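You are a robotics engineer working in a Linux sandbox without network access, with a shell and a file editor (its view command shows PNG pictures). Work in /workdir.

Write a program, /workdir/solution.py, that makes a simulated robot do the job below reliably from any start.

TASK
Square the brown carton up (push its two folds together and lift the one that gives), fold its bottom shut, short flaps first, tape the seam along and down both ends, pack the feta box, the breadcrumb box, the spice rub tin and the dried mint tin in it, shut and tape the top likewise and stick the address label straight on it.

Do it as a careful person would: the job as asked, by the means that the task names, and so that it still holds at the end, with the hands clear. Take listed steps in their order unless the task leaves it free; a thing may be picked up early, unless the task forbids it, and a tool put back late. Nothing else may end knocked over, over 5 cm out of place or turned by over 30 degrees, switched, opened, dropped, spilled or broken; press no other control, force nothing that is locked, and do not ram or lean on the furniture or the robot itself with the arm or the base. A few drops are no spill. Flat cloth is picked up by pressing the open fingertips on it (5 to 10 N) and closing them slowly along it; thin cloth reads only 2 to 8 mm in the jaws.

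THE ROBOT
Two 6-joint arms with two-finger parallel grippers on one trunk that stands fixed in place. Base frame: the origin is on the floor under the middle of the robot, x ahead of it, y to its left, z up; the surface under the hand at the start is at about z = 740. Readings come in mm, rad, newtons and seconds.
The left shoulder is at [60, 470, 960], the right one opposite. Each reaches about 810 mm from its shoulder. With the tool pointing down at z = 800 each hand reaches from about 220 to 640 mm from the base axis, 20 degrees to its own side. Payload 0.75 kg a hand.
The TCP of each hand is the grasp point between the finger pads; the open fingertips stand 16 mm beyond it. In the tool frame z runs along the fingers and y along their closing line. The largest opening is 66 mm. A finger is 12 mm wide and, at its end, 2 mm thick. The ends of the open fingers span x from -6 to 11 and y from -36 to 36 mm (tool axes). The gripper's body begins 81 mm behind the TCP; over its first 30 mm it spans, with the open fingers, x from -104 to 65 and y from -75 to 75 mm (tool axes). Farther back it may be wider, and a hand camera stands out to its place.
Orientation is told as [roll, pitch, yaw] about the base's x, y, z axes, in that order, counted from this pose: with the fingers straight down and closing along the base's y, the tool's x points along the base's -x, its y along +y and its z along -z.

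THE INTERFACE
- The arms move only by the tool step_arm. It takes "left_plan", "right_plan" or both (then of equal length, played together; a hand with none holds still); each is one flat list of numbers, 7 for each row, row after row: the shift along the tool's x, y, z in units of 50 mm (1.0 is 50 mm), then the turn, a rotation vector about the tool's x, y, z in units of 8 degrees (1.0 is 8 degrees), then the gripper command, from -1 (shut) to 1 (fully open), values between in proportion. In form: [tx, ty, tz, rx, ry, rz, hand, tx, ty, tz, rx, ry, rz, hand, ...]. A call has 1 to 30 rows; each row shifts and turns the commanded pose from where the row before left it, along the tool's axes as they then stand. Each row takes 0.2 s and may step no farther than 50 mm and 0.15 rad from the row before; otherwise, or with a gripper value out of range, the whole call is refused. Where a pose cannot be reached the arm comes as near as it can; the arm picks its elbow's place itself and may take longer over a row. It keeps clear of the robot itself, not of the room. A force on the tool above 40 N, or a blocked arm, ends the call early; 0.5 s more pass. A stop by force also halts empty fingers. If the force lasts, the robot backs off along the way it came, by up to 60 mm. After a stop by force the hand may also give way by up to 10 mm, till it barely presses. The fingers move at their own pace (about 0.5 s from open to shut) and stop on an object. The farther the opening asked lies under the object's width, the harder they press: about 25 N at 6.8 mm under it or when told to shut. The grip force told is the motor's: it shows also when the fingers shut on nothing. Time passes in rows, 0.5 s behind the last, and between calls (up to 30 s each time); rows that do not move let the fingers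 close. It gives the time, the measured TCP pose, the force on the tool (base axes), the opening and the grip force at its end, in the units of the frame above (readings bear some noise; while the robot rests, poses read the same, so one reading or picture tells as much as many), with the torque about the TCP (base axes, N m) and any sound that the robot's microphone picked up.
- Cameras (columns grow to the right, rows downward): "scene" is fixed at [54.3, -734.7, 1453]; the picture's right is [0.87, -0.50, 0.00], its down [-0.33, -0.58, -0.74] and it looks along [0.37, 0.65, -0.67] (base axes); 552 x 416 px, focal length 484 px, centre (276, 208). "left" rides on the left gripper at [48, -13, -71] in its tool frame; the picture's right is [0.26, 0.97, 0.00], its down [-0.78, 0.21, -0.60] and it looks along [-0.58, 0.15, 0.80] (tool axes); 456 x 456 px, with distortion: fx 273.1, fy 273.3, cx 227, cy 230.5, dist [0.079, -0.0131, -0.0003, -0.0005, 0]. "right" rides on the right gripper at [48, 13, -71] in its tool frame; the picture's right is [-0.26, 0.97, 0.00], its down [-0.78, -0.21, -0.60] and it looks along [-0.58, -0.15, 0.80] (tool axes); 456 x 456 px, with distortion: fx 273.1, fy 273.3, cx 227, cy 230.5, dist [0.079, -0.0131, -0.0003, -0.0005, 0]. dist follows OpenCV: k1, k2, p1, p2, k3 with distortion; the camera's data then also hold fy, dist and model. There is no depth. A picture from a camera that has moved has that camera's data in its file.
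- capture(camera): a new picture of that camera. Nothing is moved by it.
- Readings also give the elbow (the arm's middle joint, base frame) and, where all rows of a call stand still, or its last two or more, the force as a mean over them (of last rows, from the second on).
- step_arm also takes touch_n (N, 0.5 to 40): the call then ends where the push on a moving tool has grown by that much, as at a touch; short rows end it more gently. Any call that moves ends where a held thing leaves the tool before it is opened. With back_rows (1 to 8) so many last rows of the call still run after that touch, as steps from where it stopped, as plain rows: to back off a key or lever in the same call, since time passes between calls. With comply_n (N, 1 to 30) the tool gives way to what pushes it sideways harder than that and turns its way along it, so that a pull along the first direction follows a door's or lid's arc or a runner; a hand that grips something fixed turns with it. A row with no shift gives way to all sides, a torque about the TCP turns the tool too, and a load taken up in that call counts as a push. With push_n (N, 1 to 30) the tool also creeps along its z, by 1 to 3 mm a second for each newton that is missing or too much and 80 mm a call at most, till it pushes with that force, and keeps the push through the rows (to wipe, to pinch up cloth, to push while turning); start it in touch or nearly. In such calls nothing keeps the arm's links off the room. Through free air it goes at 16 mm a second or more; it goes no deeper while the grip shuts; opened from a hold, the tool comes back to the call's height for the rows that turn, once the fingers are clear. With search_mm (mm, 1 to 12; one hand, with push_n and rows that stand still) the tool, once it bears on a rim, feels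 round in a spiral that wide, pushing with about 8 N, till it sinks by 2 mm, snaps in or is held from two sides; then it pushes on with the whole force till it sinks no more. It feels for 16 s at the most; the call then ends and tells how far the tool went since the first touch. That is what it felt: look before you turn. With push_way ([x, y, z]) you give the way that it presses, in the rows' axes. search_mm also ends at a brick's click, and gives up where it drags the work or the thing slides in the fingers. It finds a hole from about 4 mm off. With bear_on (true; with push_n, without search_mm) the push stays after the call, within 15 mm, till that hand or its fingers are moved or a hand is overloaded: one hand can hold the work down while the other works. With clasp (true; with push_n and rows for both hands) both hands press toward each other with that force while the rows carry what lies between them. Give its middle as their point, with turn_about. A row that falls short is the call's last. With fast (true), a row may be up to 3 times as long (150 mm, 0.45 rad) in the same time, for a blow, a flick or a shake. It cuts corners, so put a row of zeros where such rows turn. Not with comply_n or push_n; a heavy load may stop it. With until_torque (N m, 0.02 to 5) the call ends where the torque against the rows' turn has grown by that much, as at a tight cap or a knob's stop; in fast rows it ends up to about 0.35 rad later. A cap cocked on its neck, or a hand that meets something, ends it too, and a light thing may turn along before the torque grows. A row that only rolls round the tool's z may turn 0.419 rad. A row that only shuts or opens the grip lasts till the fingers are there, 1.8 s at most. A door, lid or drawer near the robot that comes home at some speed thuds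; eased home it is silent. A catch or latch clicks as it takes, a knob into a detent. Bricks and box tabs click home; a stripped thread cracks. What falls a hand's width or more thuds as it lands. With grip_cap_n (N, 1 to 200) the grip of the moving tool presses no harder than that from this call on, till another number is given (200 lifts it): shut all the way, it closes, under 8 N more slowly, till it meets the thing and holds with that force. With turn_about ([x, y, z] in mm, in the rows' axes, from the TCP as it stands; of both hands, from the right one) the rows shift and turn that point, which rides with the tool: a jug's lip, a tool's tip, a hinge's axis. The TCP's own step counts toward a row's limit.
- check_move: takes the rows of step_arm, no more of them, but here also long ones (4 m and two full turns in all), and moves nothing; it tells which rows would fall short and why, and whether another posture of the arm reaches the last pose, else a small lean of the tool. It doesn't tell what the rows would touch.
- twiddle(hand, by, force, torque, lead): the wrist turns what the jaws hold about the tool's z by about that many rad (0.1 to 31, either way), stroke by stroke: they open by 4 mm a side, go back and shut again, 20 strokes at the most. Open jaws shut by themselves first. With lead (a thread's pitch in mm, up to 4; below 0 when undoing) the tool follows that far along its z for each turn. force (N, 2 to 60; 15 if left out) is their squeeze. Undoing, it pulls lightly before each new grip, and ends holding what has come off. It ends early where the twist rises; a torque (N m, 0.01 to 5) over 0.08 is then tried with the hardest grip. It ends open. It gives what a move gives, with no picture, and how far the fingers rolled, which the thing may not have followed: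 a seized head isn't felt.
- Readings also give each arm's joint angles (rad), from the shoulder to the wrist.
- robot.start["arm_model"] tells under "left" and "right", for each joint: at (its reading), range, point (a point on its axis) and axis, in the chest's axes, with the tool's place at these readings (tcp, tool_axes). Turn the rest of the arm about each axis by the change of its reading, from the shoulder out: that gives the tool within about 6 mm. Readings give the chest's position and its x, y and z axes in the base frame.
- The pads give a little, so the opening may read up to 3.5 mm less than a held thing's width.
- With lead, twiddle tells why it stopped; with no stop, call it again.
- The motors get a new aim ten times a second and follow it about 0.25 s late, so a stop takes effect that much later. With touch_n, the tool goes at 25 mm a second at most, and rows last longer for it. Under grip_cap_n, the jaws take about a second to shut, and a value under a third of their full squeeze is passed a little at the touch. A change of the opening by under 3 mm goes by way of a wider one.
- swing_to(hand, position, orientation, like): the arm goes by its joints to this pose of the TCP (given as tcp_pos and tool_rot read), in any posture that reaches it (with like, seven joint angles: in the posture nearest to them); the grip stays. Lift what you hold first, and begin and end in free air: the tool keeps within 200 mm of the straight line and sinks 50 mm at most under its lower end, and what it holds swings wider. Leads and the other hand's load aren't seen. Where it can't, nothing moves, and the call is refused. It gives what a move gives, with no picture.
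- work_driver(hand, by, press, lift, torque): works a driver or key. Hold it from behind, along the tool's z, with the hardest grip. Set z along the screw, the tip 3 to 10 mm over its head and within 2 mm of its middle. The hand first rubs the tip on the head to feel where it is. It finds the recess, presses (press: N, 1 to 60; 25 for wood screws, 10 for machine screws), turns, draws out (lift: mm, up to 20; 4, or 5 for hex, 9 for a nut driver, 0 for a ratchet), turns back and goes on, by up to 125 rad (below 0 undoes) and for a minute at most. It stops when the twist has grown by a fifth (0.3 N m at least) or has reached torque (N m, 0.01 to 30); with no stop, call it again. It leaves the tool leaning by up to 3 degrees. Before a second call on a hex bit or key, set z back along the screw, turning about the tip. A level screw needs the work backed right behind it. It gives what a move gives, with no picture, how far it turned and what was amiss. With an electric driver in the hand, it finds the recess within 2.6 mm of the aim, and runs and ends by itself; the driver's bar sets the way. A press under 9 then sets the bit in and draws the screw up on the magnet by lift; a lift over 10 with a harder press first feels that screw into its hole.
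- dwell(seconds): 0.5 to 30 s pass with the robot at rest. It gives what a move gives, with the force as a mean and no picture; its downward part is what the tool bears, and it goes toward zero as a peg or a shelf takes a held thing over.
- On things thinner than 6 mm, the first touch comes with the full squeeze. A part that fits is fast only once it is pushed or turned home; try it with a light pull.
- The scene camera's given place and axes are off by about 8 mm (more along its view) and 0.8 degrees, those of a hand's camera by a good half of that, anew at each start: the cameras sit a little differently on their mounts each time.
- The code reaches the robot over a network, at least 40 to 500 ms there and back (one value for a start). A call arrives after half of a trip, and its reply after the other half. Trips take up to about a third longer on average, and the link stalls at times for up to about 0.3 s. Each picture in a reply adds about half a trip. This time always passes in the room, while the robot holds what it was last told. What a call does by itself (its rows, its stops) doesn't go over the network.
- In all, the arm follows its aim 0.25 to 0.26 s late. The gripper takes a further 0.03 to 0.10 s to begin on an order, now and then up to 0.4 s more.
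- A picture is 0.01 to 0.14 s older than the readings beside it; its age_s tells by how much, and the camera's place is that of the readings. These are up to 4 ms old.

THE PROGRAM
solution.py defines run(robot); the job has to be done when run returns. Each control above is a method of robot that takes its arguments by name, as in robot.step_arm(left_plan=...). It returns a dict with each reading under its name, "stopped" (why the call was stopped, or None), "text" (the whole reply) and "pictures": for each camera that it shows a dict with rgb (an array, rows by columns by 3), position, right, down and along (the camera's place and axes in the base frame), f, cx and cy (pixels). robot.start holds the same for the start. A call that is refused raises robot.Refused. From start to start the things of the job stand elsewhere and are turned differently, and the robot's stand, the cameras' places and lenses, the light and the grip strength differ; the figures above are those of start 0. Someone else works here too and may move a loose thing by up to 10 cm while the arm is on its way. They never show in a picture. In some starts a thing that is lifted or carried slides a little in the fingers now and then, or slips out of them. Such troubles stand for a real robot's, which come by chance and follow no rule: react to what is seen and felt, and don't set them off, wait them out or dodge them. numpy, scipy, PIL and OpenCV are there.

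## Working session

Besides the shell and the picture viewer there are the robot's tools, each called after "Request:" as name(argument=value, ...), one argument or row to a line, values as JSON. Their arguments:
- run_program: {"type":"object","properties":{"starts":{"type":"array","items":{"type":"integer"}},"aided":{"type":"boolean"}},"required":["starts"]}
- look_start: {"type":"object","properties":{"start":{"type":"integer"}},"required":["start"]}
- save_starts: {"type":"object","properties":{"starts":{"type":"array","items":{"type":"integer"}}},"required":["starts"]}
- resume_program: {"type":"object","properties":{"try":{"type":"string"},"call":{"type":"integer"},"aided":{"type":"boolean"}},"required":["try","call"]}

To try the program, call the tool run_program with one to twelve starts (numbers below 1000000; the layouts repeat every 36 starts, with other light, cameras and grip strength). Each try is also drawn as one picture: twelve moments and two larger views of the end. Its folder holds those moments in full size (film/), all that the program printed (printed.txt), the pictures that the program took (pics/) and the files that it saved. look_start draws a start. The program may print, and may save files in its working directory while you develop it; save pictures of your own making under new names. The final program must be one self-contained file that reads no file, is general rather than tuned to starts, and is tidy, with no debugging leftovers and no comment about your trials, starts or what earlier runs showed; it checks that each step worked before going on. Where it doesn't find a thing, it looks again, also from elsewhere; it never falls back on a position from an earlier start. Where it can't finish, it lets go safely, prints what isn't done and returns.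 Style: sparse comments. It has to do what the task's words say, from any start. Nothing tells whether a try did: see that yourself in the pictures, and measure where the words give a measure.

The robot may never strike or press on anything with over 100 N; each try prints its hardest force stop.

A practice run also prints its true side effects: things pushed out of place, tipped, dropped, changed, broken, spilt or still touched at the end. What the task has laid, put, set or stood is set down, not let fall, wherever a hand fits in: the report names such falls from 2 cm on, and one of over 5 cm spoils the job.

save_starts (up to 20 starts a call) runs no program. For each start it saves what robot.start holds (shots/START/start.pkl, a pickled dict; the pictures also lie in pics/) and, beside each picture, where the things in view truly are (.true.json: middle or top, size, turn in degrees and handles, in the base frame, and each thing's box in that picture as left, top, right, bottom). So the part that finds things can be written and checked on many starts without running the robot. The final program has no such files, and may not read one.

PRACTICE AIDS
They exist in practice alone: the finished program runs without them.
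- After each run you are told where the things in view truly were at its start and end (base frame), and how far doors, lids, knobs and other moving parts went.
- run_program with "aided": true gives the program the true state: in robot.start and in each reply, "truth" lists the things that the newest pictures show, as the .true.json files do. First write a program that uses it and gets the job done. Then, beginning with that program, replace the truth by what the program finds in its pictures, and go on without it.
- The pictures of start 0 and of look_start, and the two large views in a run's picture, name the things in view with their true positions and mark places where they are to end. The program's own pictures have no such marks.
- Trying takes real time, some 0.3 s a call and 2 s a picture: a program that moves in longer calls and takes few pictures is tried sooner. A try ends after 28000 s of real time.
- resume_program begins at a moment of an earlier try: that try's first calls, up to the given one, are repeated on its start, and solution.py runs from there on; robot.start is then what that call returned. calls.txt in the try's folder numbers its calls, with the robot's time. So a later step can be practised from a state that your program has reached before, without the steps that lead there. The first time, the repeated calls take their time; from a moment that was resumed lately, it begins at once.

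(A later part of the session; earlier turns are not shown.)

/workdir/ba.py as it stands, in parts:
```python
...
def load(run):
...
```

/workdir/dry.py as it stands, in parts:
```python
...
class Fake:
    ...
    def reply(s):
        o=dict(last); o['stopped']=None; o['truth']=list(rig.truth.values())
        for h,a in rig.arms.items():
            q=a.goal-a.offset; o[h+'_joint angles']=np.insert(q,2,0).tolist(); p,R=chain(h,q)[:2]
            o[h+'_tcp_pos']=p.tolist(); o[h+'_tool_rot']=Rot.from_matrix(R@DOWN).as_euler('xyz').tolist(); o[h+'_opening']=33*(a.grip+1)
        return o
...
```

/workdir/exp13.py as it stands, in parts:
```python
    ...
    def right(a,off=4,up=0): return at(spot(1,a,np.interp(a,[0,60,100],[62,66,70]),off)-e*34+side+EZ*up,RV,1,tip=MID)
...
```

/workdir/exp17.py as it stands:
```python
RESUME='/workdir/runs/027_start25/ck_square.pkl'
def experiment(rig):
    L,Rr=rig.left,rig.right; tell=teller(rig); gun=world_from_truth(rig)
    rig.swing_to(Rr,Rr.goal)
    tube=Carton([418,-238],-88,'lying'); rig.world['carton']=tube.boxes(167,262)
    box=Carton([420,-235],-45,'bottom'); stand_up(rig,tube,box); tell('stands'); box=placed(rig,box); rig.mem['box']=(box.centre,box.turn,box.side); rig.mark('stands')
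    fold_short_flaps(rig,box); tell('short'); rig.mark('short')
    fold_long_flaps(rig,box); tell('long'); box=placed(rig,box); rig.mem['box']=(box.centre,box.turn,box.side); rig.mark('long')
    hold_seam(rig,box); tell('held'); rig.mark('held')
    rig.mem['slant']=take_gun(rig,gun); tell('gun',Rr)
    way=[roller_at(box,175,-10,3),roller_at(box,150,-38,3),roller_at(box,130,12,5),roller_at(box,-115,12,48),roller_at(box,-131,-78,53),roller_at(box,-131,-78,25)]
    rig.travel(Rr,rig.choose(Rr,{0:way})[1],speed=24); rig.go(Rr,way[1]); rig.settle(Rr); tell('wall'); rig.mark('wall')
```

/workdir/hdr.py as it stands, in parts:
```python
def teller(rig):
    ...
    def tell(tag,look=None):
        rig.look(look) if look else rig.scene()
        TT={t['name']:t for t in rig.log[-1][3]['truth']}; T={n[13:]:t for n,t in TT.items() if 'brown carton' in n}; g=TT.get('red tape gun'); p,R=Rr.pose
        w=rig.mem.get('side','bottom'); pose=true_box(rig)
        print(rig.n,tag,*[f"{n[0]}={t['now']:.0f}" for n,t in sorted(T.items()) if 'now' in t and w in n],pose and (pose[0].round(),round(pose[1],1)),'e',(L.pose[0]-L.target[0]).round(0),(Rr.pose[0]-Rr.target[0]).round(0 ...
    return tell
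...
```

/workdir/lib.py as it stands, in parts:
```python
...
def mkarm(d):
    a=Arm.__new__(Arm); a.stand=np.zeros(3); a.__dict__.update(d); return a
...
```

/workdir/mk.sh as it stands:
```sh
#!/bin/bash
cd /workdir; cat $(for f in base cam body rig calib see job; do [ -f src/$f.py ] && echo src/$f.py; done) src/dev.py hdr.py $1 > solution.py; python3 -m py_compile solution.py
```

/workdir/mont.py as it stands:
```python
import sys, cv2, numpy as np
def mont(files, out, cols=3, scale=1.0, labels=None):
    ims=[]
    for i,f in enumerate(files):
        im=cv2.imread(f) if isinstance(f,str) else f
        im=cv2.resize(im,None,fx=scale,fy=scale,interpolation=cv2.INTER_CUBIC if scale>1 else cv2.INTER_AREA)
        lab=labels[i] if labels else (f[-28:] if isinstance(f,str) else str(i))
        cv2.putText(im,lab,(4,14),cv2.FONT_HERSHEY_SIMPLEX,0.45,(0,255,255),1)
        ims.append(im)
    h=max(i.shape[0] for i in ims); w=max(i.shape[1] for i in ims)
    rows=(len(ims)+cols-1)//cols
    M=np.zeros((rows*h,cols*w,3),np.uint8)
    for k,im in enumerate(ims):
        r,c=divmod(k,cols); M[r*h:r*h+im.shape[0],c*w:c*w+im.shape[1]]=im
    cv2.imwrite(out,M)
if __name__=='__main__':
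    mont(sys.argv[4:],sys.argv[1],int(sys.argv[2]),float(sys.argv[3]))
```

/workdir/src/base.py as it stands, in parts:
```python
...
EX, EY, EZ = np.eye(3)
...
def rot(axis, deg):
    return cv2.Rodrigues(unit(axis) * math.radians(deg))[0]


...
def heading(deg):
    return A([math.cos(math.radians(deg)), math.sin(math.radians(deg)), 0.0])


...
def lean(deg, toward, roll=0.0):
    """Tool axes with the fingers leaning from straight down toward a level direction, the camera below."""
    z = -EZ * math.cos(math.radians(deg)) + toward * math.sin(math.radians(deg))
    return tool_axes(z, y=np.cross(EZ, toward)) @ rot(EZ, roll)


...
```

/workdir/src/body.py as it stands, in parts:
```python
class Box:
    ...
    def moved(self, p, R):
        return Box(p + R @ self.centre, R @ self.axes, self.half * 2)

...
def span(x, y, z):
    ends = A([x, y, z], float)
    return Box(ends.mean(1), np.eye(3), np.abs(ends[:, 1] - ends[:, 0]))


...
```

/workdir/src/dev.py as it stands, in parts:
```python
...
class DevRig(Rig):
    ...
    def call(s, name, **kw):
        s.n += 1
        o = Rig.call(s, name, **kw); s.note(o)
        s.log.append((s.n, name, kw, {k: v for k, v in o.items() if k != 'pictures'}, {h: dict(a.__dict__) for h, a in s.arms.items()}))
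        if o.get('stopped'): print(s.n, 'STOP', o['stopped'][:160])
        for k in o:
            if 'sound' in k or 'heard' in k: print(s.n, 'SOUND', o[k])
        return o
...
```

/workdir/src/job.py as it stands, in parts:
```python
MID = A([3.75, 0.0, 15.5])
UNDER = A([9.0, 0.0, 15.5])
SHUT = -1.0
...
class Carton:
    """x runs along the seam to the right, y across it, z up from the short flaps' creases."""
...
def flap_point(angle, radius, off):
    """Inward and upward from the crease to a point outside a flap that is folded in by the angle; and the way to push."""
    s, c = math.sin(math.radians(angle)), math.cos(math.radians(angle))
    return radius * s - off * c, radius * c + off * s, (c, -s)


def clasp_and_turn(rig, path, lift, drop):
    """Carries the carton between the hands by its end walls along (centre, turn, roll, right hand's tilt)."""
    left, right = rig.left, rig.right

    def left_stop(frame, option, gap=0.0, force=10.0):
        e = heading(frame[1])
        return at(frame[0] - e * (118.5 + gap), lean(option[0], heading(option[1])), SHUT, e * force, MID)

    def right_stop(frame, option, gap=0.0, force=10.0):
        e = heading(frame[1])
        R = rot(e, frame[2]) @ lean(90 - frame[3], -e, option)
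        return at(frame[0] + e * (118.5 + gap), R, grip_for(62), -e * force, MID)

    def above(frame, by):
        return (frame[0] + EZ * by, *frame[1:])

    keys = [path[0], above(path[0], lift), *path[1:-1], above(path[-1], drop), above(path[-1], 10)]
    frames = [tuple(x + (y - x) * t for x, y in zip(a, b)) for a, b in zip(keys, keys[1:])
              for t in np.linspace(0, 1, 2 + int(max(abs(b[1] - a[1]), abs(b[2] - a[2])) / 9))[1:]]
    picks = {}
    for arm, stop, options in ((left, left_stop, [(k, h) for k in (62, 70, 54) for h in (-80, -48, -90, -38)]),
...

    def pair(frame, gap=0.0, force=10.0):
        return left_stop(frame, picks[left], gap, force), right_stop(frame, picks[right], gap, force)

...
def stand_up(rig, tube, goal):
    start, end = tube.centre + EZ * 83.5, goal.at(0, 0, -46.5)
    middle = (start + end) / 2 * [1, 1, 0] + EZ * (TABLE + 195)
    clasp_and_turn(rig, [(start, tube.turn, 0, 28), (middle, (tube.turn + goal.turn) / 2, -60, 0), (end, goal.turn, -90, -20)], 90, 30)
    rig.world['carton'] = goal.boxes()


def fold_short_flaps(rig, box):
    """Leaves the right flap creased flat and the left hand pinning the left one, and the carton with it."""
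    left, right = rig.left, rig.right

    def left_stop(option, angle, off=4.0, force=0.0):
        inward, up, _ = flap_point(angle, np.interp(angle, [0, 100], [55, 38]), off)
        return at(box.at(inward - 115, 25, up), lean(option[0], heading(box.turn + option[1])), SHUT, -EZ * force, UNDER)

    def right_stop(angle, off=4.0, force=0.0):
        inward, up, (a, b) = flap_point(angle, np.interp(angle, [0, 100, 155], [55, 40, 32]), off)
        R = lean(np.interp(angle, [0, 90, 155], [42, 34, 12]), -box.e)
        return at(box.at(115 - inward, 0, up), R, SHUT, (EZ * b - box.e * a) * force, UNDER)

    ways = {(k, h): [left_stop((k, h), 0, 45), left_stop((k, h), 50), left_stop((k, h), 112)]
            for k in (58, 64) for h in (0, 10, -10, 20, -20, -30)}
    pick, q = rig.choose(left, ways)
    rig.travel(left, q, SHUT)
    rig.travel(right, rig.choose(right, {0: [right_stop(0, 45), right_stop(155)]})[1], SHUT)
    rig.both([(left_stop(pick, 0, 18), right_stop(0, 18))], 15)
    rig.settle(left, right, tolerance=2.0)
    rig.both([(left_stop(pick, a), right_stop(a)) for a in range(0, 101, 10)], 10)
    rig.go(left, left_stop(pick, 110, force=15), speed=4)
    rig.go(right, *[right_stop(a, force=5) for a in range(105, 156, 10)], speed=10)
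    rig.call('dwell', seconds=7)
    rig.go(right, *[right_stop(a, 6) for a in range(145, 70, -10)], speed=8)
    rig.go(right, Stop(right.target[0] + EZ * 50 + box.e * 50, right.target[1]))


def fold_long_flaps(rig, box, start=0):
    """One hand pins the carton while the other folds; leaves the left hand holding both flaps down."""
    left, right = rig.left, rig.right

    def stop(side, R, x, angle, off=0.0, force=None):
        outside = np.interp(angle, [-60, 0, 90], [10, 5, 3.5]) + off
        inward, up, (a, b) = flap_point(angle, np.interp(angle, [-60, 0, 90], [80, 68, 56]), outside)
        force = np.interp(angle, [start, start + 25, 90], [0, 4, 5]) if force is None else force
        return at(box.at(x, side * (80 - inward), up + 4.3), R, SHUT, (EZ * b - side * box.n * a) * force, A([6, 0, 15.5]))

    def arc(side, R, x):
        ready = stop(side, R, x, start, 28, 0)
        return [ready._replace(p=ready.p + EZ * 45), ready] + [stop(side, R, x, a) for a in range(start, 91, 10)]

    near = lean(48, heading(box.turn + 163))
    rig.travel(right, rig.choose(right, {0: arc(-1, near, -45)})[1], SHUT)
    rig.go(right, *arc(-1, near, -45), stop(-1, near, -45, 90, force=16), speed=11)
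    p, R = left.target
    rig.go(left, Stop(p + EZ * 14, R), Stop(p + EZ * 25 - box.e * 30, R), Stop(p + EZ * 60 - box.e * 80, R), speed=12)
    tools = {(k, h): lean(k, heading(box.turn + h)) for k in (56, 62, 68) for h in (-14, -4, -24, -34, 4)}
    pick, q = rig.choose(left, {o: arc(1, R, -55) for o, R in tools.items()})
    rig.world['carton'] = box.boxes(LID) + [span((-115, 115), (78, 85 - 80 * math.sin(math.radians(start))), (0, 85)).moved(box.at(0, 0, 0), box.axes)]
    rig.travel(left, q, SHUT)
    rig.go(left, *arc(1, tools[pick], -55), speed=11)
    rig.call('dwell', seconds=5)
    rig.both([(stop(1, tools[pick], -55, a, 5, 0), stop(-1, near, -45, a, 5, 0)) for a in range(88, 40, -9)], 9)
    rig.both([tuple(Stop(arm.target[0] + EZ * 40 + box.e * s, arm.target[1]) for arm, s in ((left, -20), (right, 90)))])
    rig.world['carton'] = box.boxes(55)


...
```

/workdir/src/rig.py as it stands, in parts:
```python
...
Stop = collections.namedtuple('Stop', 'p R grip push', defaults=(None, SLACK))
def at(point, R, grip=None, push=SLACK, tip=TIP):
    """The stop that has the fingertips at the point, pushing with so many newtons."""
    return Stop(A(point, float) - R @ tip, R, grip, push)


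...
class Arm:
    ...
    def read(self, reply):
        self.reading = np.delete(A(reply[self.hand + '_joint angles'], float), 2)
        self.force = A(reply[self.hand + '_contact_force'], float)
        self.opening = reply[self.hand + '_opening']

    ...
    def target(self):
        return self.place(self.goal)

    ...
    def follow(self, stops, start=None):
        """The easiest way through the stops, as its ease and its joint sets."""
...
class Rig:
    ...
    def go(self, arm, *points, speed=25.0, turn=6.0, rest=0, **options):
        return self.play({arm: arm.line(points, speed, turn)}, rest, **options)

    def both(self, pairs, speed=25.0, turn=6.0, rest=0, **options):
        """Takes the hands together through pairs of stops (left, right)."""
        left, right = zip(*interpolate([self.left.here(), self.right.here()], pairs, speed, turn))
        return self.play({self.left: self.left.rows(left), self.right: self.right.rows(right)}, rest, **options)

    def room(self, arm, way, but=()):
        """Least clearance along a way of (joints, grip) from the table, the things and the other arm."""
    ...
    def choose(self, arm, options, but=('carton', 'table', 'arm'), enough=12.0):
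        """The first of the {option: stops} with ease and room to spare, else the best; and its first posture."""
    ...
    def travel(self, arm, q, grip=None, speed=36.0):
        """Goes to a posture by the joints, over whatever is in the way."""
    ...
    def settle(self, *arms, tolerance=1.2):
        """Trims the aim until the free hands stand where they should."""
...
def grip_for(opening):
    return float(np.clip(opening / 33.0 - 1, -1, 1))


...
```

```bash
cd /workdir && cat exp10.py; echo ------; cat exp16.py; echo -----; cat exp15.py; echo ----; ls runs runs/026_start25 runs/027_start25; sed -n '/^RESUME/,$p' runs/026_start25/solution.py
```

```text
RESUME='/workdir/runs/026_start25/ck_85.pkl'
def experiment(rig):
    L,Rr=rig.left,rig.right
    t=rig.mem['T']['brown carton']; u=rot(EZ,t['yaw'])@EX; v=np.cross(EZ,u); c=A([*t['centre'][:2],TABLE])
    def tell(tag):
        rig.look(Rr); T=rig.truth; w=T['brown carton back wall']; p=Rr.pose[0]+Rr.pose[1]@TIP
        print(rig.n,tag,w['pivot'],w['axis'],round(180-w['now'],1),'tip-RF',(p-w['pivot']).round(),'eL',(L.pose[0]-L.target[0]).round(0),'eR',(Rr.pose[0]-Rr.target[0]).round(0)); return w
    rig.truth.update(rig.mem['T'])
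    to=heading(-70); MID=A([3.75,0,15.5])
    def left(p,a,**k): return at(p,lean(a,to,-90),tip=MID,**k)
    def d(a): a=math.radians(a); return u*math.cos(a)+EZ*math.sin(a)
    ll,lr,hr=35,25,9
    LF=c-119*u-EZ*1; RF=c+277*u+EZ*hr; H=c+115*u+EZ*3.7; RR=lean(lr,-u)
    def first(a,s=SLACK,ll=35,P=None):
        P=P or np.interp(a,[85,100,120,160],[20,16,9,5]); f=-d(a)*P+d(a+90)*2.3
        return left(LF+s+EZ*3,ll,push=-u*(f@u)),at(H+s+161*d(a),lean(np.interp(a,[60,90,160],[25,15,5]),-u),push=f)
    s=A([-60,-100,0.]); print(Rr.force)
    rig.both([first(88,s,48,P=20)],4); tell('press'); print(Rr.force)
    for k in (4,8,14): rig.go(L,left(LF+s-u*k+EZ*3,48),speed=2); w=tell(k); print(Rr.force)
    if 180-w['now']<80 and not rig.checks: return
    rig.go(L,left(LF+s-u*25+EZ*15,48),left(LF+s-u*60+EZ*150,48),left(LF+s-u*170+EZ*260,48)); tell('alone')
    for b in (110,135,160):
        rig.go(Rr,*[first(a,s)[1] for a in np.linspace(b-22,b,7)],speed=12); tell(b)
    rig.scene()
    rig.go(Rr,*[first(a,s,P=3)[1] for a in range(156,119,-4)],speed=12); tell(120)
    def loose(a): p,R=first(a,s)[1][:2]; return Stop(p+d(a)*1,R)
    rig.go(Rr,*[loose(a) for a in range(116,95,-4)],speed=10); tell(96)
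    rig.go(Rr,*[Stop(loose(96).p+u*k,loose(96).R) for k in (50,70)],speed=6); tell('off'); rig.go(Rr,Stop(Rr.target[0]+u*20+EZ*60,Rr.target[1])); rig.scene(); rig.angles(); rig.mem['T'].update(rig.truth); rig.mark('square')
------
RESUME='/workdir/runs/034_start25/ck_gun.pkl'
def experiment(rig):
    L,Rr=rig.left,rig.right; tell=teller(rig)
    C=A([422,-131,925.5]); e=heading(-59); n=np.cross(EZ,e); t=-e
    RL=L.target[1]; hold=C+e*15
    rig.go(L,at(C-e*60+EZ*14,RL),at(hold+EZ*14,RL),at(hold,RL,push=-EZ*8),at(hold,RL,push=-EZ*22),speed=10); tell('held')
    def G_(x,h,g,push=SLACK): return gunpose(C+e*x+EZ*h,t,g,push)
    rig.go(Rr,G_(160,20,-10),G_(150,-40,-3),speed=10,turn=3); rig.settle(Rr); tell('before'); rig.mark('wall')
    rig.go(Rr,G_(130,-40,-3),G_(130,-40,-3,t*4),speed=4); tell('wall'); print(Rr.force)
    rig.go(Rr,G_(130,-20,-3,t*3+EZ*6),G_(130,3,-3,t*3+EZ*6),speed=5); tell('edge'); print(Rr.force)
    rig.go(Rr,G_(126,12,-3,t*6+EZ*3),G_(112,13,-3,t*7-EZ*3),G_(75,12,-3,t*7-EZ*8),speed=5); tell('top'); print(Rr.force); rig.mark('top')
    p=hold+n*62-e*35; R2=lean(58,heading(-88),0)
    rig.go(L,at(hold+EZ*15,RL),at(hold+EZ*25-e*40,RL,-1),at(p+EZ*25,R2),at(p,R2,push=-EZ*18),speed=10); tell('aside'); rig.mark('aside')
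    rig.go(Rr,G_(0,12,-10,t*7-EZ*8),G_(-90,12,-25,t*7-EZ*8),speed=8,turn=2); tell('far'); print(Rr.force); rig.mark('far')
-----
RESUME='/workdir/runs/028_start25/ck_s90.pkl'
def experiment(rig):
    L,Rr=rig.left,rig.right; tell=teller(rig)
    C=A([425,-131,922]); e=heading(-63); n=np.cross(EZ,e)
    def short(a,off=4,F=5):
        r=np.interp(a,[0,90,150],[60,45,32]); k=np.interp(a,[0,90,150],[42,34,16]); a=math.radians(a); out=[]
        for s in (-1,1):
            i=-s*e; N=EZ*math.sin(a)-i*math.cos(a); p=C-EZ*4.5+s*e*115+r*(EZ*math.cos(a)+i*math.sin(a))+off*N
            out.append(at(p,lean(k,i,0),-1,-N*F*(s>0),tip=A([9,0,15.5])))
        return out
    rig.both([short(a) for a in range(90,151,10)],10); tell('down',Rr); rig.call('dwell',seconds=8)
    rig.both([short(a,6,0) for a in range(140,59,-10)],8); tell('after',Rr); rig.mark('short')
    def long(a,r=None,off=None,up=0,back=0,F=None):
        r=r or np.interp(a,[0,90],[68,56]); off=np.interp(a,[0,90],[5,4]) if off is None else off; F=np.interp(a,[0,20,90],[1,4,5]) if F is None else F; a=math.radians(a); out=[]
        for s,R,x in ((-1,lean(62,heading(-76)),6),(1,lean(50,heading(100)),-4)):
            i=s*n; N=EZ*math.sin(a)-i*math.cos(a); p=C+e*(x+s*back)-i*80+r*(EZ*math.cos(a)+i*math.sin(a))+off*N+EZ*up
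            out.append(at(p,R,-1,-N*F,tip=A([6,0,15.5])))
        return out
    rig.both([tuple(Stop(a.target[0]+EZ*50+s*e*50,a.target[1]) for a,s in ((L,-1),(Rr,1)))])
    rig.both([long(0,None,30,10,140,0),long(0,None,28,0,0,0)],20); rig.settle(L,Rr); rig.mark('ready')
    rig.both([long(0),long(10),long(20)],8); tell(20); T=rig.truth
    if T['brown carton back bottom flap']['now']<11 and not rig.checks:
        rig.both([long(20,F=8)],8); tell('harder')
        if T['brown carton back bottom flap']['now']<14: return
    for b in (50,90): rig.both([long(a) for a in range(b-20-10*(b==90),b+1,10)],10); tell(b)
    rig.call('dwell',seconds=8)
    rig.both([long(a,None,9,F=0) for a in range(80,29,-10)],10); tell('released')
    rig.both([long(30,None,20,60,60,0)]); p,R=Rr.target; rig.go(Rr,Stop(p+e*80,R)); rig.mark('long')
    RL=lean(55,heading(-68)); hold=C-e*60
    rig.go(L,at(hold+EZ*100,RL,1),at(hold+EZ*60,RL)); rig.go(L,at(hold+EZ*3.5,RL,push=-EZ*8),at(hold+EZ*3.5,RL,push=-EZ*14),speed=8); tell('held')
    if T['brown carton back bottom flap']['now']<70 and not rig.checks: return
    t=rig.mem['T']['red tape gun']; Rg=rot(EZ,t['yaw']); p=A(t['centre'])+Rg@(GRIP+EZ*2); R=Rg@G
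    rig.play({Rr:Rr.swing([Rr.solve(p+EZ*200,R,PARKED)],grip=.6)}); rig.go(Rr,Stop(p+EZ*40,R)); rig.settle(Rr); rig.go(Rr,Stop(p,R),speed=10); rig.settle(Rr); rig.fingers(Rr,0)
    Rr.load=(0.45,G.T@(A([20,0,0])-GRIP)); rig.go(Rr,Stop(p+EZ*250,R),speed=15)
    P=C+e*135+EZ*15.5; s=gunpose(P+EZ*40+e*20,-e,-20); rig.play({Rr:Rr.swing([Rr.solve(s.p,s.R)],speed=20)}); rig.settle(Rr); tell('near',L); rig.mark('gun')
    P=C+e*100+EZ*15.5
    rig.go(Rr,gunpose(P+EZ*20,-e,-30),gunpose(P,-e,-30),gunpose(P,-e,-30,-EZ*10),speed=8); tell('press',L)
    rig.go(Rr,gunpose(P-e*80,-e,-30,-EZ*10),speed=8); tell('rolled',L)
    rig.go(Rr,gunpose(P-e*80+EZ*40,-e,-30),speed=8); tell('up',L); tell('s')
----
runs:
003_start15
004_start16
004_start9
005_start1
006_start1
007_start1
008_start22
008_start25
009_start25
010_start25
011_start25
012_start25
013_start25
014_start25
015_start25
016_start25
017_start25
018_start25
019_start25
020_start25
021_start25
022_start25
023_start25
024_start25
025_start25
026_start25
027_start25
028_start25
029_start25
030_start25
031_start25
032_start25
033_start25
034_start25
035_start25

runs/026_start25:
calls.txt
ck_85.pkl
ck_square.pkl
film
film.png
log.pkl
pics
printed.txt
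solution.py

runs/027_start25:
calls.txt
ck_square.pkl
film
film.png
log.pkl
pics
printed.txt
solution.py
RESUME='/workdir/runs/008_start25/ck_cal.pkl'
def experiment(rig):
    L,Rr=rig.left,rig.right
    t=rig.mem['T']['brown carton']; u=rot(EZ,t['yaw'])@EX; v=np.cross(EZ,u); c=A([*t['centre'][:2],TABLE])
    def tell(tag):
        rig.look(Rr); T=rig.truth; w=T['brown carton back wall']; p=Rr.pose[0]+Rr.pose[1]@TIP
        print(rig.n,tag,w['pivot'],w['axis'],round(180-w['now'],1),'tip-RF',(p-w['pivot']).round(),'eL',(L.pose[0]-L.target[0]).round(0),'eR',(Rr.pose[0]-Rr.target[0]).round(0)); return w
    rig.truth.update(rig.mem['T'])
    to=heading(-70); MID=A([3.75,0,15.5])
    def left(p,a,**k): return at(p,lean(a,to,-90),tip=MID,**k)
    def d(a): a=math.radians(a); return u*math.cos(a)+EZ*math.sin(a)
    ll,lr,hr=35,25,9
    LF=c-119*u-EZ*1; RF=c+277*u+EZ*hr; H=c+115*u+EZ*3.7; RR=lean(lr,-u)
    rig.play({L:L.swing([L.solve(*left(LF-14*u+EZ*90,ll)[:2],PARKED)],grip=-1),Rr:Rr.swing([Rr.solve(*at(RF+10*u+EZ*90,RR)[:2],PARKED)],grip=grip_for(56))})
    rig.both([(left(LF-10*u+EZ*12,ll),at(RF+8*u+EZ*8,RR))],15)
    rig.both([(left(LF-8*u,ll,push=-EZ*4),at(RF+8*u,RR)),(left(LF,ll,push=u*5-EZ*3),at(RF,RR,push=-u*5)),(left(LF,ll,push=u*14-EZ*2),at(RF,RR,push=-u*14))],4)
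    def first(a,s=SLACK,ll=35,P=None):
        P=P or np.interp(a,[10,25,35,50,70,85,160],[14,10,7,4,5,9,5]); f=-d(a)*P+d(a+90)*2.3
        return left(LF+s+EZ*3,ll,push=-u*(f@u)),at(H+s+161*d(a),lean(np.interp(a,[60,90,160],[25,15,5]),-u),push=f)
    rig.both([first(a) for a in (4,6,8)],4); w=tell(8)
    rig.both([first(a) for a in range(10,51,4)],12); tell(50)
    s=A([-60,-100,0.]); rig.both([first(50,s,48)],12); tell('shift')
    rig.both([first(a,s,48) for a in range(53,86,4)],12); tell(85); rig.mark('85')
    rig.go(L,left(LF+s-u*25+EZ*15,48),left(LF+s-u*60+EZ*150,48),left(LF+s-u*170+EZ*260,48)); tell('alone')
    for b in (110,135,160):
        rig.go(Rr,*[first(a,s)[1] for a in np.linspace(b-25,b,7)],speed=12); tell(b)
    rig.scene()
    rig.go(Rr,*[first(a,s,P=3)[1] for a in range(156,119,-4)],speed=12); tell(120)
    def loose(a): p,R=first(a,s)[1][:2]; return Stop(p+d(a)*1,R)
    rig.go(Rr,*[loose(a) for a in range(116,95,-4)],speed=10); tell(96)
    rig.go(Rr,*[Stop(loose(96).p+u*k,loose(96).R) for k in (50,70)],speed=6); tell('off'); rig.go(Rr,Stop(Rr.target[0]+u*20+EZ*60,Rr.target[1])); rig.scene(); rig.angles(); rig.mem['T'].update(rig.truth); rig.mark('square')
```

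```bash
cd /workdir && sed -i "s/o\[h+'_opening'\]=33\*(a.grip+1)/o[h+'_opening']=max(33*(a.grip+1),GG.get('FAKE_OPEN',21) if a.grip<-.99 else 0)/" dry.py && ./mk.sh exp17.py && time python3 dry.py
```

```text
dry ok 107 calls 102 sCHK 72 n=10 clasp_and_turn r:lim=8@8
CHK 73 n=2 clasp_and_turn r:lim=8@0
CHK 76 n=16 fold_short_flaps r:lim=4@14 r:reach=7@15
CHK 77 n=2 fold_short_flaps r:lim=9@0
CHK 101 n=1 take_gun r:gun=-12@0
CHK 102 n=14 take_gun r:gun=-12@0

real	0m1.322s
user	0m1.452s
sys	0m0.058s
```

Request:
resume_program(
  try="027_start25",
  call=65,
  aided=true,
)

```text
start 25: the program ran to its end; ended at 142 s after 12 calls; force stops 0; side effects: none; picture: runs/036_start25/film.png
truly, at the start (base frame, mm): brown carton middle [460.0, -163.0, 742.0], turned -90.0 degrees; feta box middle [443.0, 239.0, 766.0], turned -92.0 degrees; brown carton inside top [415.0, -163.0, 823.0], turned -90.0 degrees; breadcrumb box middle [347.0, 243.0, 768.0], turned -92.0 degrees; spice rub tin middle [439.0, 129.0, 767.0], turned 178.0 degrees; dried mint tin middle [343.0, 133.0, 769.0], turned 178.0 degrees; address label middle [581.0, 60.0, 815.0], turned -90.0 degrees; goods board middle [393.0, 193.0, 744.0], turned 178.0 degrees; brown carton left bottom flap middle [372.0, -128.0, 748.0], turned to 0.0 degrees (shut 90.0, open 0.0); brown carton front bottom flap middle [368.0, -163.0, 742.0], turned to 0.0 degrees (shut 90.0, open 0.0); brown carton left wall middle [459.0, -128.0, 748.0], turned to 2.0 degrees (shut 90.0, open 0.0); label feeder middle [607.0, 60.0, 777.0], turned -90.0 degrees; brown carton back bottom flap middle [369.0, -323.0, 751.0], turned to 0.0 degrees (shut 90.0, open 0.0); brown carton right bottom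 flap middle [373.0, -358.0, 745.0], turned to -0.0 degrees (shut 90.0, open 0.0); brown carton back wall middle [460.0, -323.0, 751.0], turned to 178.0 degrees (shut 90.0, open 0.0); brown carton left top flap middle [547.0, -127.0, 748.0], turned to 0.0 degrees (shut 90.0, open 0.0)
truly, at the end (base frame, mm): brown carton middle [338.0, -270.0, 871.0], turned -40.0 degrees; feta box middle [443.0, 239.0, 766.0], turned -92.0 degrees; breadcrumb box middle [347.0, 243.0, 768.0], turned -92.0 degrees; spice rub tin middle [439.0, 129.0, 767.0], turned 178.0 degrees; dried mint tin middle [343.0, 133.0, 769.0], turned 178.0 degrees; address label middle [581.0, 60.0, 815.0], turned -90.0 degrees; brown carton left bottom flap middle [326.0, -162.0, 959.0], turned to 0.0 degrees (shut 90.0, open 0.0); brown carton right wall middle [502.0, -315.0, 871.0], turned to 62.5 degrees (shut 90.0, open 0.0); brown carton right bottom flap middle [502.0, -315.0, 959.0], turned to -0.0 degrees (shut 90.0, open 0.0); brown carton left wall middle [326.0, -162.0, 871.0], turned to 62.5 degrees (shut 90.0, open 0.0); brown carton right top flap middle [502.0, -315.0, 784.0], turned to -0.0 degrees (shut 90.0, open 0.0); brown carton back wall middle [489.0, -207.0, 871.0], turned to 117.5 degrees (shut 90.0, open 0.0); brown carton front bottom flap middle [338.0, -270.0, 963.0], turned to 0.1 degrees (shut 90.0, open 0.0); brown carton back bottom flap middle [489.0, -207.0, 963.0], turned to 0.0 degrees (shut 90.0, open 0.0); brown carton back top flap middle [488.0, -208.0, 780.0], turned to 1.6 degrees (shut 90.0, open 0.0); brown carton left top flap middle [326.0, -162.0, 784.0], turned to 0.0 degrees (shut 90.0, open 0.0)
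truly, parts that move: brown carton left bottom flap turns from 90 (shut) to 0 (open) degrees: 0 at the start, 0 to 0 on the way, 0 at the end; brown carton front bottom flap turns from 90 (shut) to 0 (open) degrees: 0 at the start, 0 to 0.1 on the way, 0.1 at the end; brown carton left wall turns from 90 (shut) to 0 (open) degrees: 2 at the start, 2 to 90 on the way, 62.5 at the end; brown carton back bottom flap turns from 90 (shut) to 0 (open) degrees: 0 at the start, 0 to 0 on the way, 0 at the end; brown carton right bottom flap turns from 90 (shut) to 0 (open) degrees: -0 at the start, -0 to -0 on the way, -0 at the end; brown carton back wall turns from 90 (shut) to 0 (open) degrees: 178 at the start, 90 to 178 on the way, 117.5 at the end; brown carton left top flap turns from 90 (shut) to 0 (open) degrees: 0 at the start, 0 to 0 on the way, 0 at the end; brown carton right wall turns from 90 (shut) to 0 (open) degrees: 90 at the start, 60.3 to 90 on the way, 62.5 at the end
76 stands b=0 f=0 l=0 r=-0 (array([ 414., -238.]), -41.0) e [ 0. -0. -7.] [-1. -1. -1.]
MARK stands 76
Traceback (most recent call last):
  File "solution.py", line 933, in experiment
    fold_short_flaps(rig,box); tell('short'); rig.mark('short')
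    ~~~~~~~~~~~~~~~~^^^^^^^^^
  File "solution.py", line 741, in fold_short_flaps
    rig.travel(right, rig.choose(right, {0: [right_stop(0, 45), right_stop(155)]})[1], SHUT)
                      ~~~~~~~~~~^^^^^^^^^^^^^^^^^^^^^^^^^^^^^^^^^^^^^^^^^^^^^^^^^^
  File "solution.py", line 423, in choose
    raise Failed(f'the {arm.hand} arm finds no room to work')
<run_path>.Failed: the right arm finds no room to work
```

View /workdir/runs/036_start25/film.png

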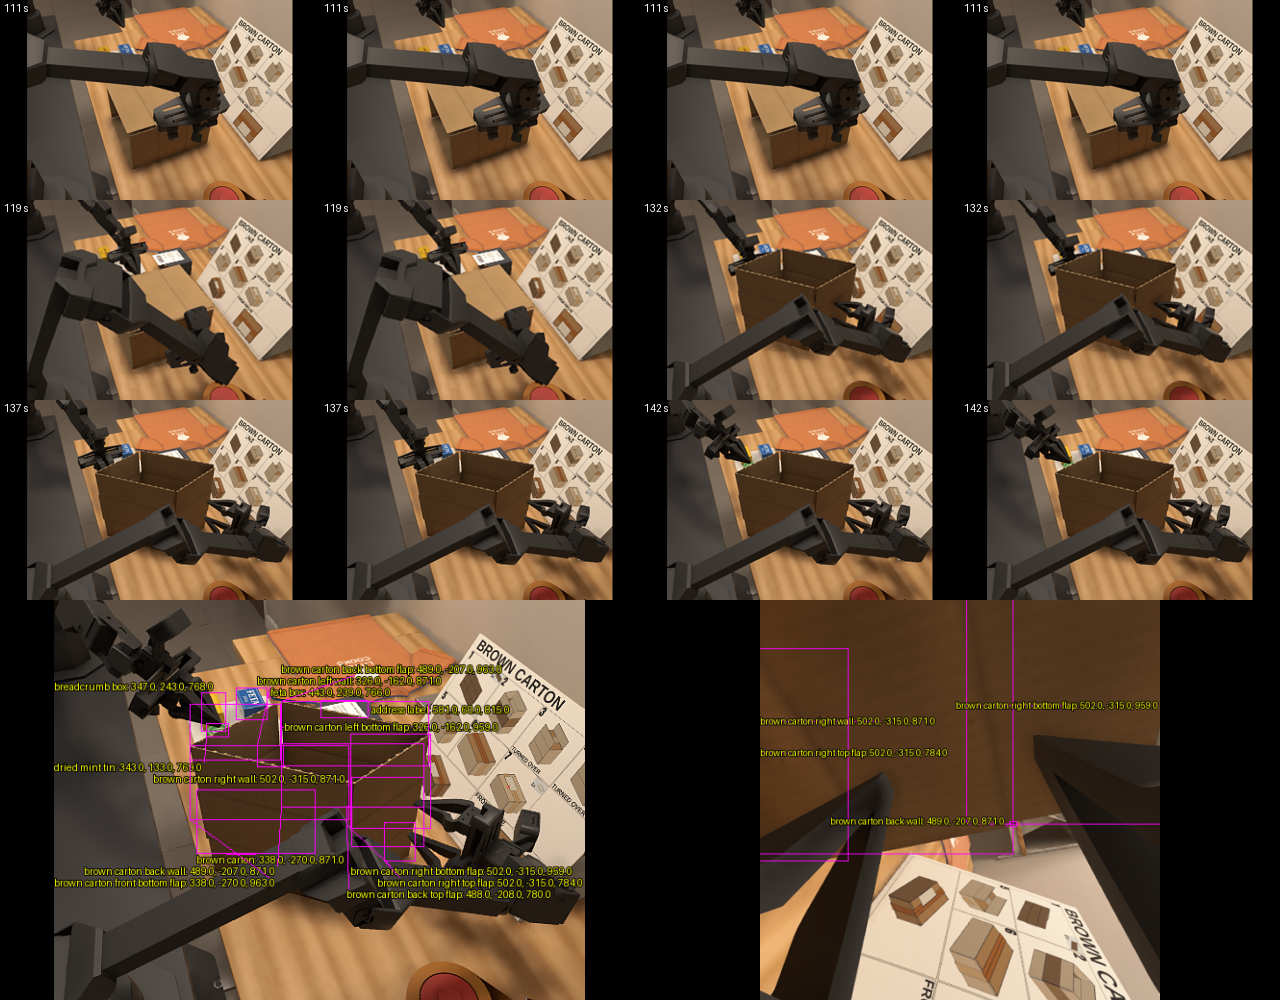

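```bash
cd /workdir && cat exp11.py; cat runs/028_start25/printed.txt | head -30; sed -n '/^RESUME/,$p' runs/028_start25/solution.py | head -30; python3 - <<'E'
import pickle,numpy as np
np.set_printoptions(suppress=True,precision=1,linewidth=170)
L=pickle.load(open('runs/036_start25/log.pkl','rb'))['log']
for n,name,kw,o,a in L:
    print(n,name,len(kw.get('left_plan',kw.get('right_plan',[])))//7,o.get('time_s'),o.get('left_tcp_pos'),o.get('right_tcp_pos'),o.get('left_contact_force'),o.get('right_contact_force'))
E
```

```text
RESUME='/workdir/runs/027_start25/ck_square.pkl'
MID=A([3.75,0,15.5])
def experiment(rig):
    L,Rr=rig.left,rig.right
    def tell(tag,look=None):
        rig.look(look) if look else rig.scene()
        T={t['name'][13:]:t for t in rig.log[-1][3]['truth'] if 'carton' in t['name']}
        print(rig.n,tag,*[f"{''.join(w[:2] if i==0 else w[0] for i,w in enumerate(n.split()))}={t['now']:.0f}" for n,t in sorted(T.items()) if 'now' in t and 'top' not in n],*[(n[:2],t['pivot'],t['axis']) for n,t in sorted(T.items()) if n in('back bottom flap',)],'e',(L.pose[0]-L.target[0]).round(0),(Rr.pose[0]-Rr.target[0]).round(0))
    rig.swing_to(Rr,Rr.goal)
    C=A([418,-238,823.5]); e=heading(-88)
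    def clasp(C,e,roll,gap=0,F=0,grip=grip_for(62)):
        RR=rot(e,-roll)@lean(62+roll*28/90,-e); RL=lean(62,heading(-68),-roll*.7)
        return at(C-e*(118.5+gap),RL,-1,e*F,tip=MID),at(C+e*(118.5+gap),RR,grip,-e*F)
    l,r=clasp(C+EZ*130,e,0,30); rig.play({L:L.swing([L.solve(*l[:2])],grip=-1),Rr:Rr.swing([Rr.solve(*r[:2],PARKED)],grip=r.grip)})
    rig.both([clasp(C,e,0,15)],20); rig.both([clasp(C,e,0,0,2),clasp(C,e,0,0,10)],5); tell('clasped')
    D=A([420,-130,871.]); e2=heading(-60)
    rig.both([clasp(C+EZ*90,e,0,0,10)]+[clasp(C+EZ*90+(D-C)*[1,1,0]*r/90,heading(-88+28*r/90),r,0,10) for r in range(10,91,10)],15); tell('rolled')
    rig.both([clasp(D+EZ*10,e2,90,0,10)],12); rig.both([clasp(D-EZ*2,e2,90,0,10),clasp(D-EZ*2,e2,90,0,0),clasp(D,e2,90,20)],4); tell('stands'); rig.mem['D']=D; rig.mem['e']=e2; rig.mark('stands')
    e=e2; top=D+EZ*46.5
    def short(a,r=None,off=4):
        r=r or np.interp(a,[0,90,135],[60,52,42]); k=np.interp(a,[0,90,135],[42,32,22]); a=math.radians(a); out=[]
        for s,arm in ((-1,L),(1,Rr)):
            i=-s*e; p=top+s*e*115+r*(EZ*math.cos(a)+i*math.sin(a))+off*(EZ*math.sin(a)-i*math.cos(a))
            out.append(at(p,lean(k,i,0),-1))
        return out
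    rig.both([short(0,62,45),short(0,62,20)],20); rig.both([short(a) for a in range(0,91,10)],10); tell('short90',Rr); rig.mark('s90')
    rig.both([short(a) for a in range(100,136,5)],10); tell('short135',Rr)
    rig.both([short(a,None,6) for a in range(125,39,-10)],6); tell('released',Rr); tell('sc'); rig.mark('short')
70 clasped babf=0 baw=91 frbf=0 lebf=0 lew=89 ribf=-0 riw=89 ('ba', [369.0, -241.0, 906.0], [0.03, -1.0, 0.0]) e [ -1.   3. -10.] [ 2. -3.  1.]
72 rolled babf=0 baw=88 frbf=0 lebf=0 lew=92 ribf=-0 riw=92 ('ba', [496.0, -91.0, 959.0], [0.46, -0.89, 0.0]) e [ 3.  1. -7.] [ 2. -4. -3.]
75 stands babf=0 baw=89 frbf=0 lebf=0 lew=91 ribf=-0 riw=91 ('ba', [495.0, -90.0, 922.0], [0.47, -0.88, 0.0]) e [ 1. -1. -6.] [-1.  1.  0.]
MARK stands 75
78 short90 babf=0 baw=89 frbf=0 lebf=95 lew=91 ribf=92 riw=91 ('ba', [495.0, -92.0, 922.0], [0.46, -0.89, 0.0]) e [-0.  1. -1.] [ 1. -0.  4.]
MARK s90 78
80 short135 babf=0 baw=89 frbf=0 lebf=106 lew=91 ribf=136 riw=91 ('ba', [494.0, -90.0, 923.0], [0.47, -0.88, 0.01]) e [ 2. -8. 22.] [-2.  5.  3.]
82 released babf=0 baw=89 frbf=-0 lebf=58 lew=91 ribf=72 riw=91 ('ba', [496.0, -92.0, 922.0], [0.47, -0.88, 0.0]) e [ 1.  0. -8.] [-1.  1.  1.]
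83 sc babf=0 baw=89 frbf=-0 lebf=58 lew=91 ribf=72 riw=91 ('ba', [496.0, -92.0, 922.0], [0.47, -0.88, 0.0]) e [ 1.  0. -8.] [-1.  1.  1.]
MARK short 83
RESUME='/workdir/runs/027_start25/ck_square.pkl'
MID=A([3.75,0,15.5])
def experiment(rig):
    L,Rr=rig.left,rig.right
    def tell(tag,look=None):
        rig.look(look) if look else rig.scene()
        T={t['name'][13:]:t for t in rig.log[-1][3]['truth'] if 'carton' in t['name']}
        print(rig.n,tag,*[f"{''.join(w[:2] if i==0 else w[0] for i,w in enumerate(n.split()))}={t['now']:.0f}" for n,t in sorted(T.items()) if 'now' in t and 'top' not in n],*[(n[:2],t['pivot'],t['axis']) for n,t in sorted(T.items()) if n in('back bottom flap',)],'e',(L.pose[0]-L.target[0]).round(0),(Rr.pose[0]-Rr.target[0]).round(0))
    rig.swing_to(Rr,Rr.goal)
    C=A([418,-238,823.5]); e=heading(-88)
    def clasp(C,e,roll,gap=0,F=0,grip=grip_for(62)):
        RR=rot(e,-roll)@lean(62+roll*28/90,-e); RL=lean(62,heading(-68),-roll*.7)
        return at(C-e*(118.5+gap),RL,-1,e*F,tip=MID),at(C+e*(118.5+gap),RR,grip,-e*F)
    l,r=clasp(C+EZ*130,e,0,30); rig.play({L:L.swing([L.solve(*l[:2])],grip=-1),Rr:Rr.swing([Rr.solve(*r[:2],PARKED)],grip=r.grip)})
    rig.both([clasp(C,e,0,15)],20); rig.both([clasp(C,e,0,0,2),clasp(C,e,0,0,10)],5); tell('clasped')
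    D=A([420,-130,871.]); e2=heading(-60)
    rig.both([clasp(C+EZ*90,e,0,0,10)]+[clasp(C+EZ*90+(D-C)*[1,1,0]*r/90,heading(-88+28*r/90),r,0,10) for r in range(10,91,10)],15); tell('rolled')
    rig.both([clasp(D+EZ*10,e2,90,0,10)],12); rig.both([clasp(D-EZ*2,e2,90,0,10),clasp(D-EZ*2,e2,90,0,0),clasp(D,e2,90,20)],4); tell('stands'); rig.mem['D']=D; rig.mem['e']=e2; rig.mark('stands')
    e=e2; top=D+EZ*46.5
    def short(a,r=None,off=4):
        r=r or np.interp(a,[0,90,135],[60,52,42]); k=np.interp(a,[0,90,135],[42,32,22]); a=math.radians(a); out=[]
        for s,arm in ((-1,L),(1,Rr)):
            i=-s*e; p=top+s*e*115+r*(EZ*math.cos(a)+i*math.sin(a))+off*(EZ*math.sin(a)-i*math.cos(a))
            out.append(at(p,lean(k,i,0),-1))
        return out
    rig.both([short(0,62,45),short(0,62,20)],20); rig.both([short(a) for a in range(0,91,10)],10); tell('short90',Rr); rig.mark('s90')
    rig.both([short(a) for a in range(100,136,5)],10); tell('short135',Rr)
    rig.both([short(a,None,6) for a in range(125,39,-10)],6); tell('released',Rr); tell('sc'); rig.mark('short')
66 swing_to 0 112.7 [398.6, 44.2, 1010.2] [396.4, -462.2, 979.3] [0.2, -0.5, 0.1] [-2.8, -0.5, 0.5]
67 step_arm 17 117.0 [413.9, -74.6, 879.4] [396.8, -461.9, 978.9] [-6.1, 7.9, 3.4] [-1.7, -0.6, 1.5]
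68 step_arm 8 119.5 [414.2, -75.3, 879.9] [403.7, -390.8, 871.3] [-3.7, 5.7, 2.1] [1.2, -0.2, 1.8]
69 step_arm 3 120.9 [415.0, -87.9, 830.1] [400.8, -374.0, 821.9] [-5.5, 7.9, 2.7] [2.3, -0.5, 2.4]
70 step_arm 1 122.2 [416.1, -89.2, 835.5] [400.2, -373.8, 820.8] [-0.2, 0.5, -4.0] [2.7, -1.6, 1.7]
71 step_arm 1 123.3 [417.5, -91.2, 839.8] [399.9, -373.7, 820.6] [-1.4, 0.7, -4.7] [1.2, -0.4, 2.3]
72 step_arm 5 125.2 [421.2, -104.1, 838.7] [401.9, -364.6, 823.4] [-4.6, 22.8, 4.9] [2.9, -17.8, -3.0]
73 step_arm 30 132.1 [340.5, -137.9, 889.5] [494.6, -317.0, 862.1] [-5.4, 4.5, 2.3] [-3.5, -6.5, 3.5]
74 step_arm 10 135.0 [331.0, -128.6, 878.7] [505.2, -325.7, 851.8] [4.9, -9.8, -5.8] [-11.8, 0.4, 4.2]
75 step_arm 2 136.4 [315.6, -113.9, 909.0] [522.5, -339.2, 880.0] [4.3, -8.3, -5.3] [-10.0, 0.4, 0.8]
76 capture 0 None None None None None
77 step_arm 21 142.0 [312.3, -101.3, 976.0] [523.6, -340.3, 882.3] [0.1, 0.1, -4.3] [-6.0, 1.4, 0.4]
```

```bash
cd /workdir && cat > /tmp/s1.py <<'E'
import sys; sys.path.insert(0,'/workdir')
from lib import *
import pickle
st=pickle.load(open('/workdir/runs/036_start25/ck_stands.pkl','rb'))
class R(Rig):
    def __init__(s): 
        s.left,s.right=mkarm(st['left']),mkarm(st['right']); s.world={}
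rig=R(); right=rig.right
for C,turn in (((415,-235),-45),((415,-235),-52),((415,-150),-52),((415,-150),-45)):
    box=Carton(C,turn,'bottom')
    rig.world={'flaps':[span((-117,117),(k*80,k*84),(0,85)).moved(box.at(0,0,0),box.axes) for k in (-1,1)]}
    print(C,turn)
    out=[]
    for k in (36,44,52,60):
      for h in (0,-12,-24,-36):
        for roll in (0,-30,30):
          def stop(a,off=4):
            i,u,_=flap_point(a,np.interp(a,[0,100],[55,38]),off)
            return at(box.at(115-i,30,u),lean(k,heading(turn+180+h),roll),SHUT,tip=UNDER)
          e,way=right.follow([stop(0,35),stop(0),stop(50),stop(100)])
          if way: out.append((min(e,rig.room(right,way,('arm',))),round(e),round(rig.room(right,way,('arm',))),k,h,roll))
    print(' first',[o[1:] for o in sorted(out,reverse=True)[:6]])
    out=[]
    for k in (8,14):
      for y in (-10,0,10):
        for roll in (-65,-55,-45,0,45,55,65):
          def stop(a,off=4):
            i,u,_=flap_point(a,np.interp(a,[60,100,155],[45,38,30]),off)
            return at(box.at(115-i,y,u),lean(k,heading(turn+180),roll),SHUT,tip=MID)
          e,way=right.follow([stop(60,20),stop(60),stop(100),stop(130),stop(155)])
          if way: out.append((min(e,rig.room(right,way,('arm',))),round(e),round(rig.room(right,way,('arm',))),k,y,roll))
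    print(' over',[o[1:] for o in sorted(out,reverse=True)[:8]])
E
python3 /tmp/s1.py
```

```text
(415, -235) -45
 first [(25, 22, 44, -24, 30), (27, 22, 36, -24, 30), (38, 21, 36, -36, 30), (36, 19, 44, -36, 30), (16, 16, 36, -12, 30), (23, 13, 52, -24, 30)]
 over [(37, 9, 14, 0, 45), (36, 7, 14, 10, 45), (38, 7, 14, -10, 55), (9, 7, 8, 0, -45), (41, 7, 8, 0, 45), (42, 6, 8, -10, 55), (37, 6, 14, 0, 55), (40, 5, 8, 10, 45)]
(415, -235) -52
 first [(32, 22, 44, -24, 30), (34, 22, 36, -24, 30), (43, 21, 36, -36, 30), (43, 19, 44, -36, 30), (19, 21, 52, -12, 0), (18, 19, 52, -12, 30)]
 over [(10, 9, 14, 0, -45), (40, 9, 14, 0, 45), (10, 7, 14, -10, -45), (39, 7, 14, 10, 45), (41, 7, 14, -10, 55), (14, 7, 8, 0, -45), (43, 7, 8, 0, 45), (44, 6, 8, -10, 55)]
(415, -150) -52
 first [(23, 24, 60, -12, 0), (35, 22, 44, -24, 30), (35, 22, 36, -24, 30), (41, 21, 36, -36, 30), (25, 21, 52, -12, 0), (23, 21, 60, -12, -30)]
 over [(20, 9, 14, 0, -45), (38, 9, 14, 0, 45), (20, 7, 14, -10, -45), (36, 7, 14, 10, 45), (11, 7, 14, 10, -55), (40, 7, 14, -10, 55), (24, 7, 8, 0, -45), (39, 7, 8, 0, 45)]
(415, -150) -45
 first [(25, 22, 44, -24, 30), (24, 22, 36, -24, 30), (35, 21, 36, -36, 30), (34, 19, 44, -36, 30), (25, 13, 52, -24, 30), (23, 13, 60, -24, 30)]
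 over [(15, 9, 14, 0, -45), (35, 9, 14, 0, 45), (14, 7, 14, -10, -45), (33, 7, 14, 10, 45), (36, 7, 14, -10, 55), (18, 7, 8, 0, -45), (36, 7, 8, 0, 45), (9, 6, 8, 10, -55)]
```

```bash
cd /workdir && python3 - <<'E'
s=open('src/job.py').read()
s=s.replace('''def clasp_and_turn(rig, path, lift, drop):
    """Carries the carton between the hands by its end walls along (centre, turn, roll, right hand's tilt)."""
    left, right = rig.left, rig.right

    def left_stop(frame, option, gap=0.0, force=10.0):
        e = heading(frame[1])
        return at(frame[0] - e * (118.5 + gap), lean(option[0], heading(option[1])), SHUT, e * force, MID)

    def right_stop(frame, option, gap=0.0, force=10.0):
        e = heading(frame[1])
        R = rot(e, frame[2]) @ lean(90 - frame[3], -e, option)
        return at(frame[0] + e * (118.5 + gap), R, grip_for(62), -e * force, MID)
''','''def clasp_and_turn(rig, path, lift, drop, squeeze, skew=0.0):
    """Carries the carton between the hands by its end walls along (centre, turn, roll, right hand's tilt)."""
    left, right = rig.left, rig.right

    def hold(frame, side, R, grip, gap, force):
        e = heading(frame[1])
        return at(frame[0] + side * (e * (118.5 + gap) + rot(e, frame[2]) @ EZ * skew), R, grip, -side * e * force, MID)

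    def left_stop(frame, option, gap=0.0, force=squeeze):
        return hold(frame, -1, lean(option[0], heading(option[1])), SHUT, gap, force)

    def right_stop(frame, option, gap=0.0, force=squeeze):
        e = heading(frame[1])
        return hold(frame, 1, rot(e, frame[2]) @ lean(90 - frame[3], -e, option), grip_for(62), gap, force)
''')
s=s.replace("def pair(frame, gap=0.0, force=10.0):","def pair(frame, gap=0.0, force=squeeze):")
s=s.replace("(end, goal.turn, -90, -20)], 90, 30)","(end, goal.turn, -90, -20)], 90, 30, 8, 9)")
a=s.index('def fold_short_flaps'); b=s.index('def fold_long_flaps')
s=s[:a]+'''def long_flap(box, side, angle):
    return span((-117, 117), (-2, 2), (0, 81)).moved(box.at(0, side * 82, 4), box.axes @ rot(EX, side * angle))


def fold_short_flaps(rig, box, spread=0):
    """Leaves the right flap creased flat and the left hand pinning the left one, and the carton with it."""
    left, right = rig.left, rig.right
    rig.world['flaps'] = [long_flap(box, side, -spread) for side in (-1, 1)]

    def fold(side, R, angle, off=4.0, force=0.0):
        inward, up, _ = flap_point(angle, np.interp(angle, [0, 100], [55, 38]), off)
        return at(box.at(side * (115 - inward), 28 + 4 * side, up), R, SHUT, -EZ * force, UNDER)

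    def crease(angle, off=6.0, force=0.0):
        inward, up, (a, b) = flap_point(angle, np.interp(angle, [100, 155], [40, 31]), off)
        R = lean(np.interp(angle, [100, 155], [24, 13]), -box.e, 45)
        return at(box.at(115 - inward, 0, up), R, SHUT, (EZ * b - box.e * a) * force, MID)

    tools = {}
    for arm, side, options in ((left, -1, [(k, h, 0) for k in (58, 64) for h in (0, 10, -10, 20, -20, -30)]),
                               (right, 1, [(k, h, 30) for k in (44, 38) for h in (156, 168, 144)])):
        poses = {(k, h, r): lean(k, heading(box.turn + h), r) for k, h, r in options}
        pick, q = rig.choose(arm, {o: [fold(side, R, 0, 35), fold(side, R, 50), fold(side, R, 110)] for o, R in poses.items()})
        tools[side] = poses[pick]
        rig.travel(arm, q, SHUT)
    rig.both([tuple(fold(s, tools[s], 0, 16) for s in (-1, 1))], 15)
    rig.settle(left, right, tolerance=2.0)
    rig.both([tuple(fold(s, tools[s], a) for s in (-1, 1)) for a in range(0, 101, 10)], 10)
    rig.go(left, fold(-1, tools[-1], 110, force=15), speed=4)
    rig.go(right, *[fold(1, tools[1], a, 7) for a in (85, 70, 55)], crease(55, 12), speed=12)
    rig.settle(right, tolerance=2.0)
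    rig.go(right, *[crease(a, force=5) for a in range(65, 156, 10)], speed=10)
    rig.call('dwell', seconds=7)
    rig.go(right, *[crease(a, 8) for a in range(145, 70, -10)], speed=8)
    rig.go(right, Stop(right.target[0] + EZ * 60 + box.e * 20, right.target[1]))
    del rig.world['flaps']


'''+s[b:]
open('src/job.py','w').write(s)
h=open('hdr.py').read()
h=h.replace("""if 'now' in t and w in n],""","""if 'now' in t and w in n],*[f"W={t['now']:.0f}" for n,t in T.items() if n=='left wall'],""")
open('hdr.py','w').write(h)
E
sed -i "s/box=Carton(\[420,-235\],-45,'bottom')/box=Carton([418,-235],-48,'bottom')/" exp17.py; ./mk.sh exp17.py && python3 dry.py
```

```text
dry ok 108 calls 105 sCHK 81 n=11 fold_short_flaps r:flaps=9@10
CHK 102 n=1 take_gun r:gun=-12@0
CHK 103 n=14 take_gun r:gun=-12@0
```

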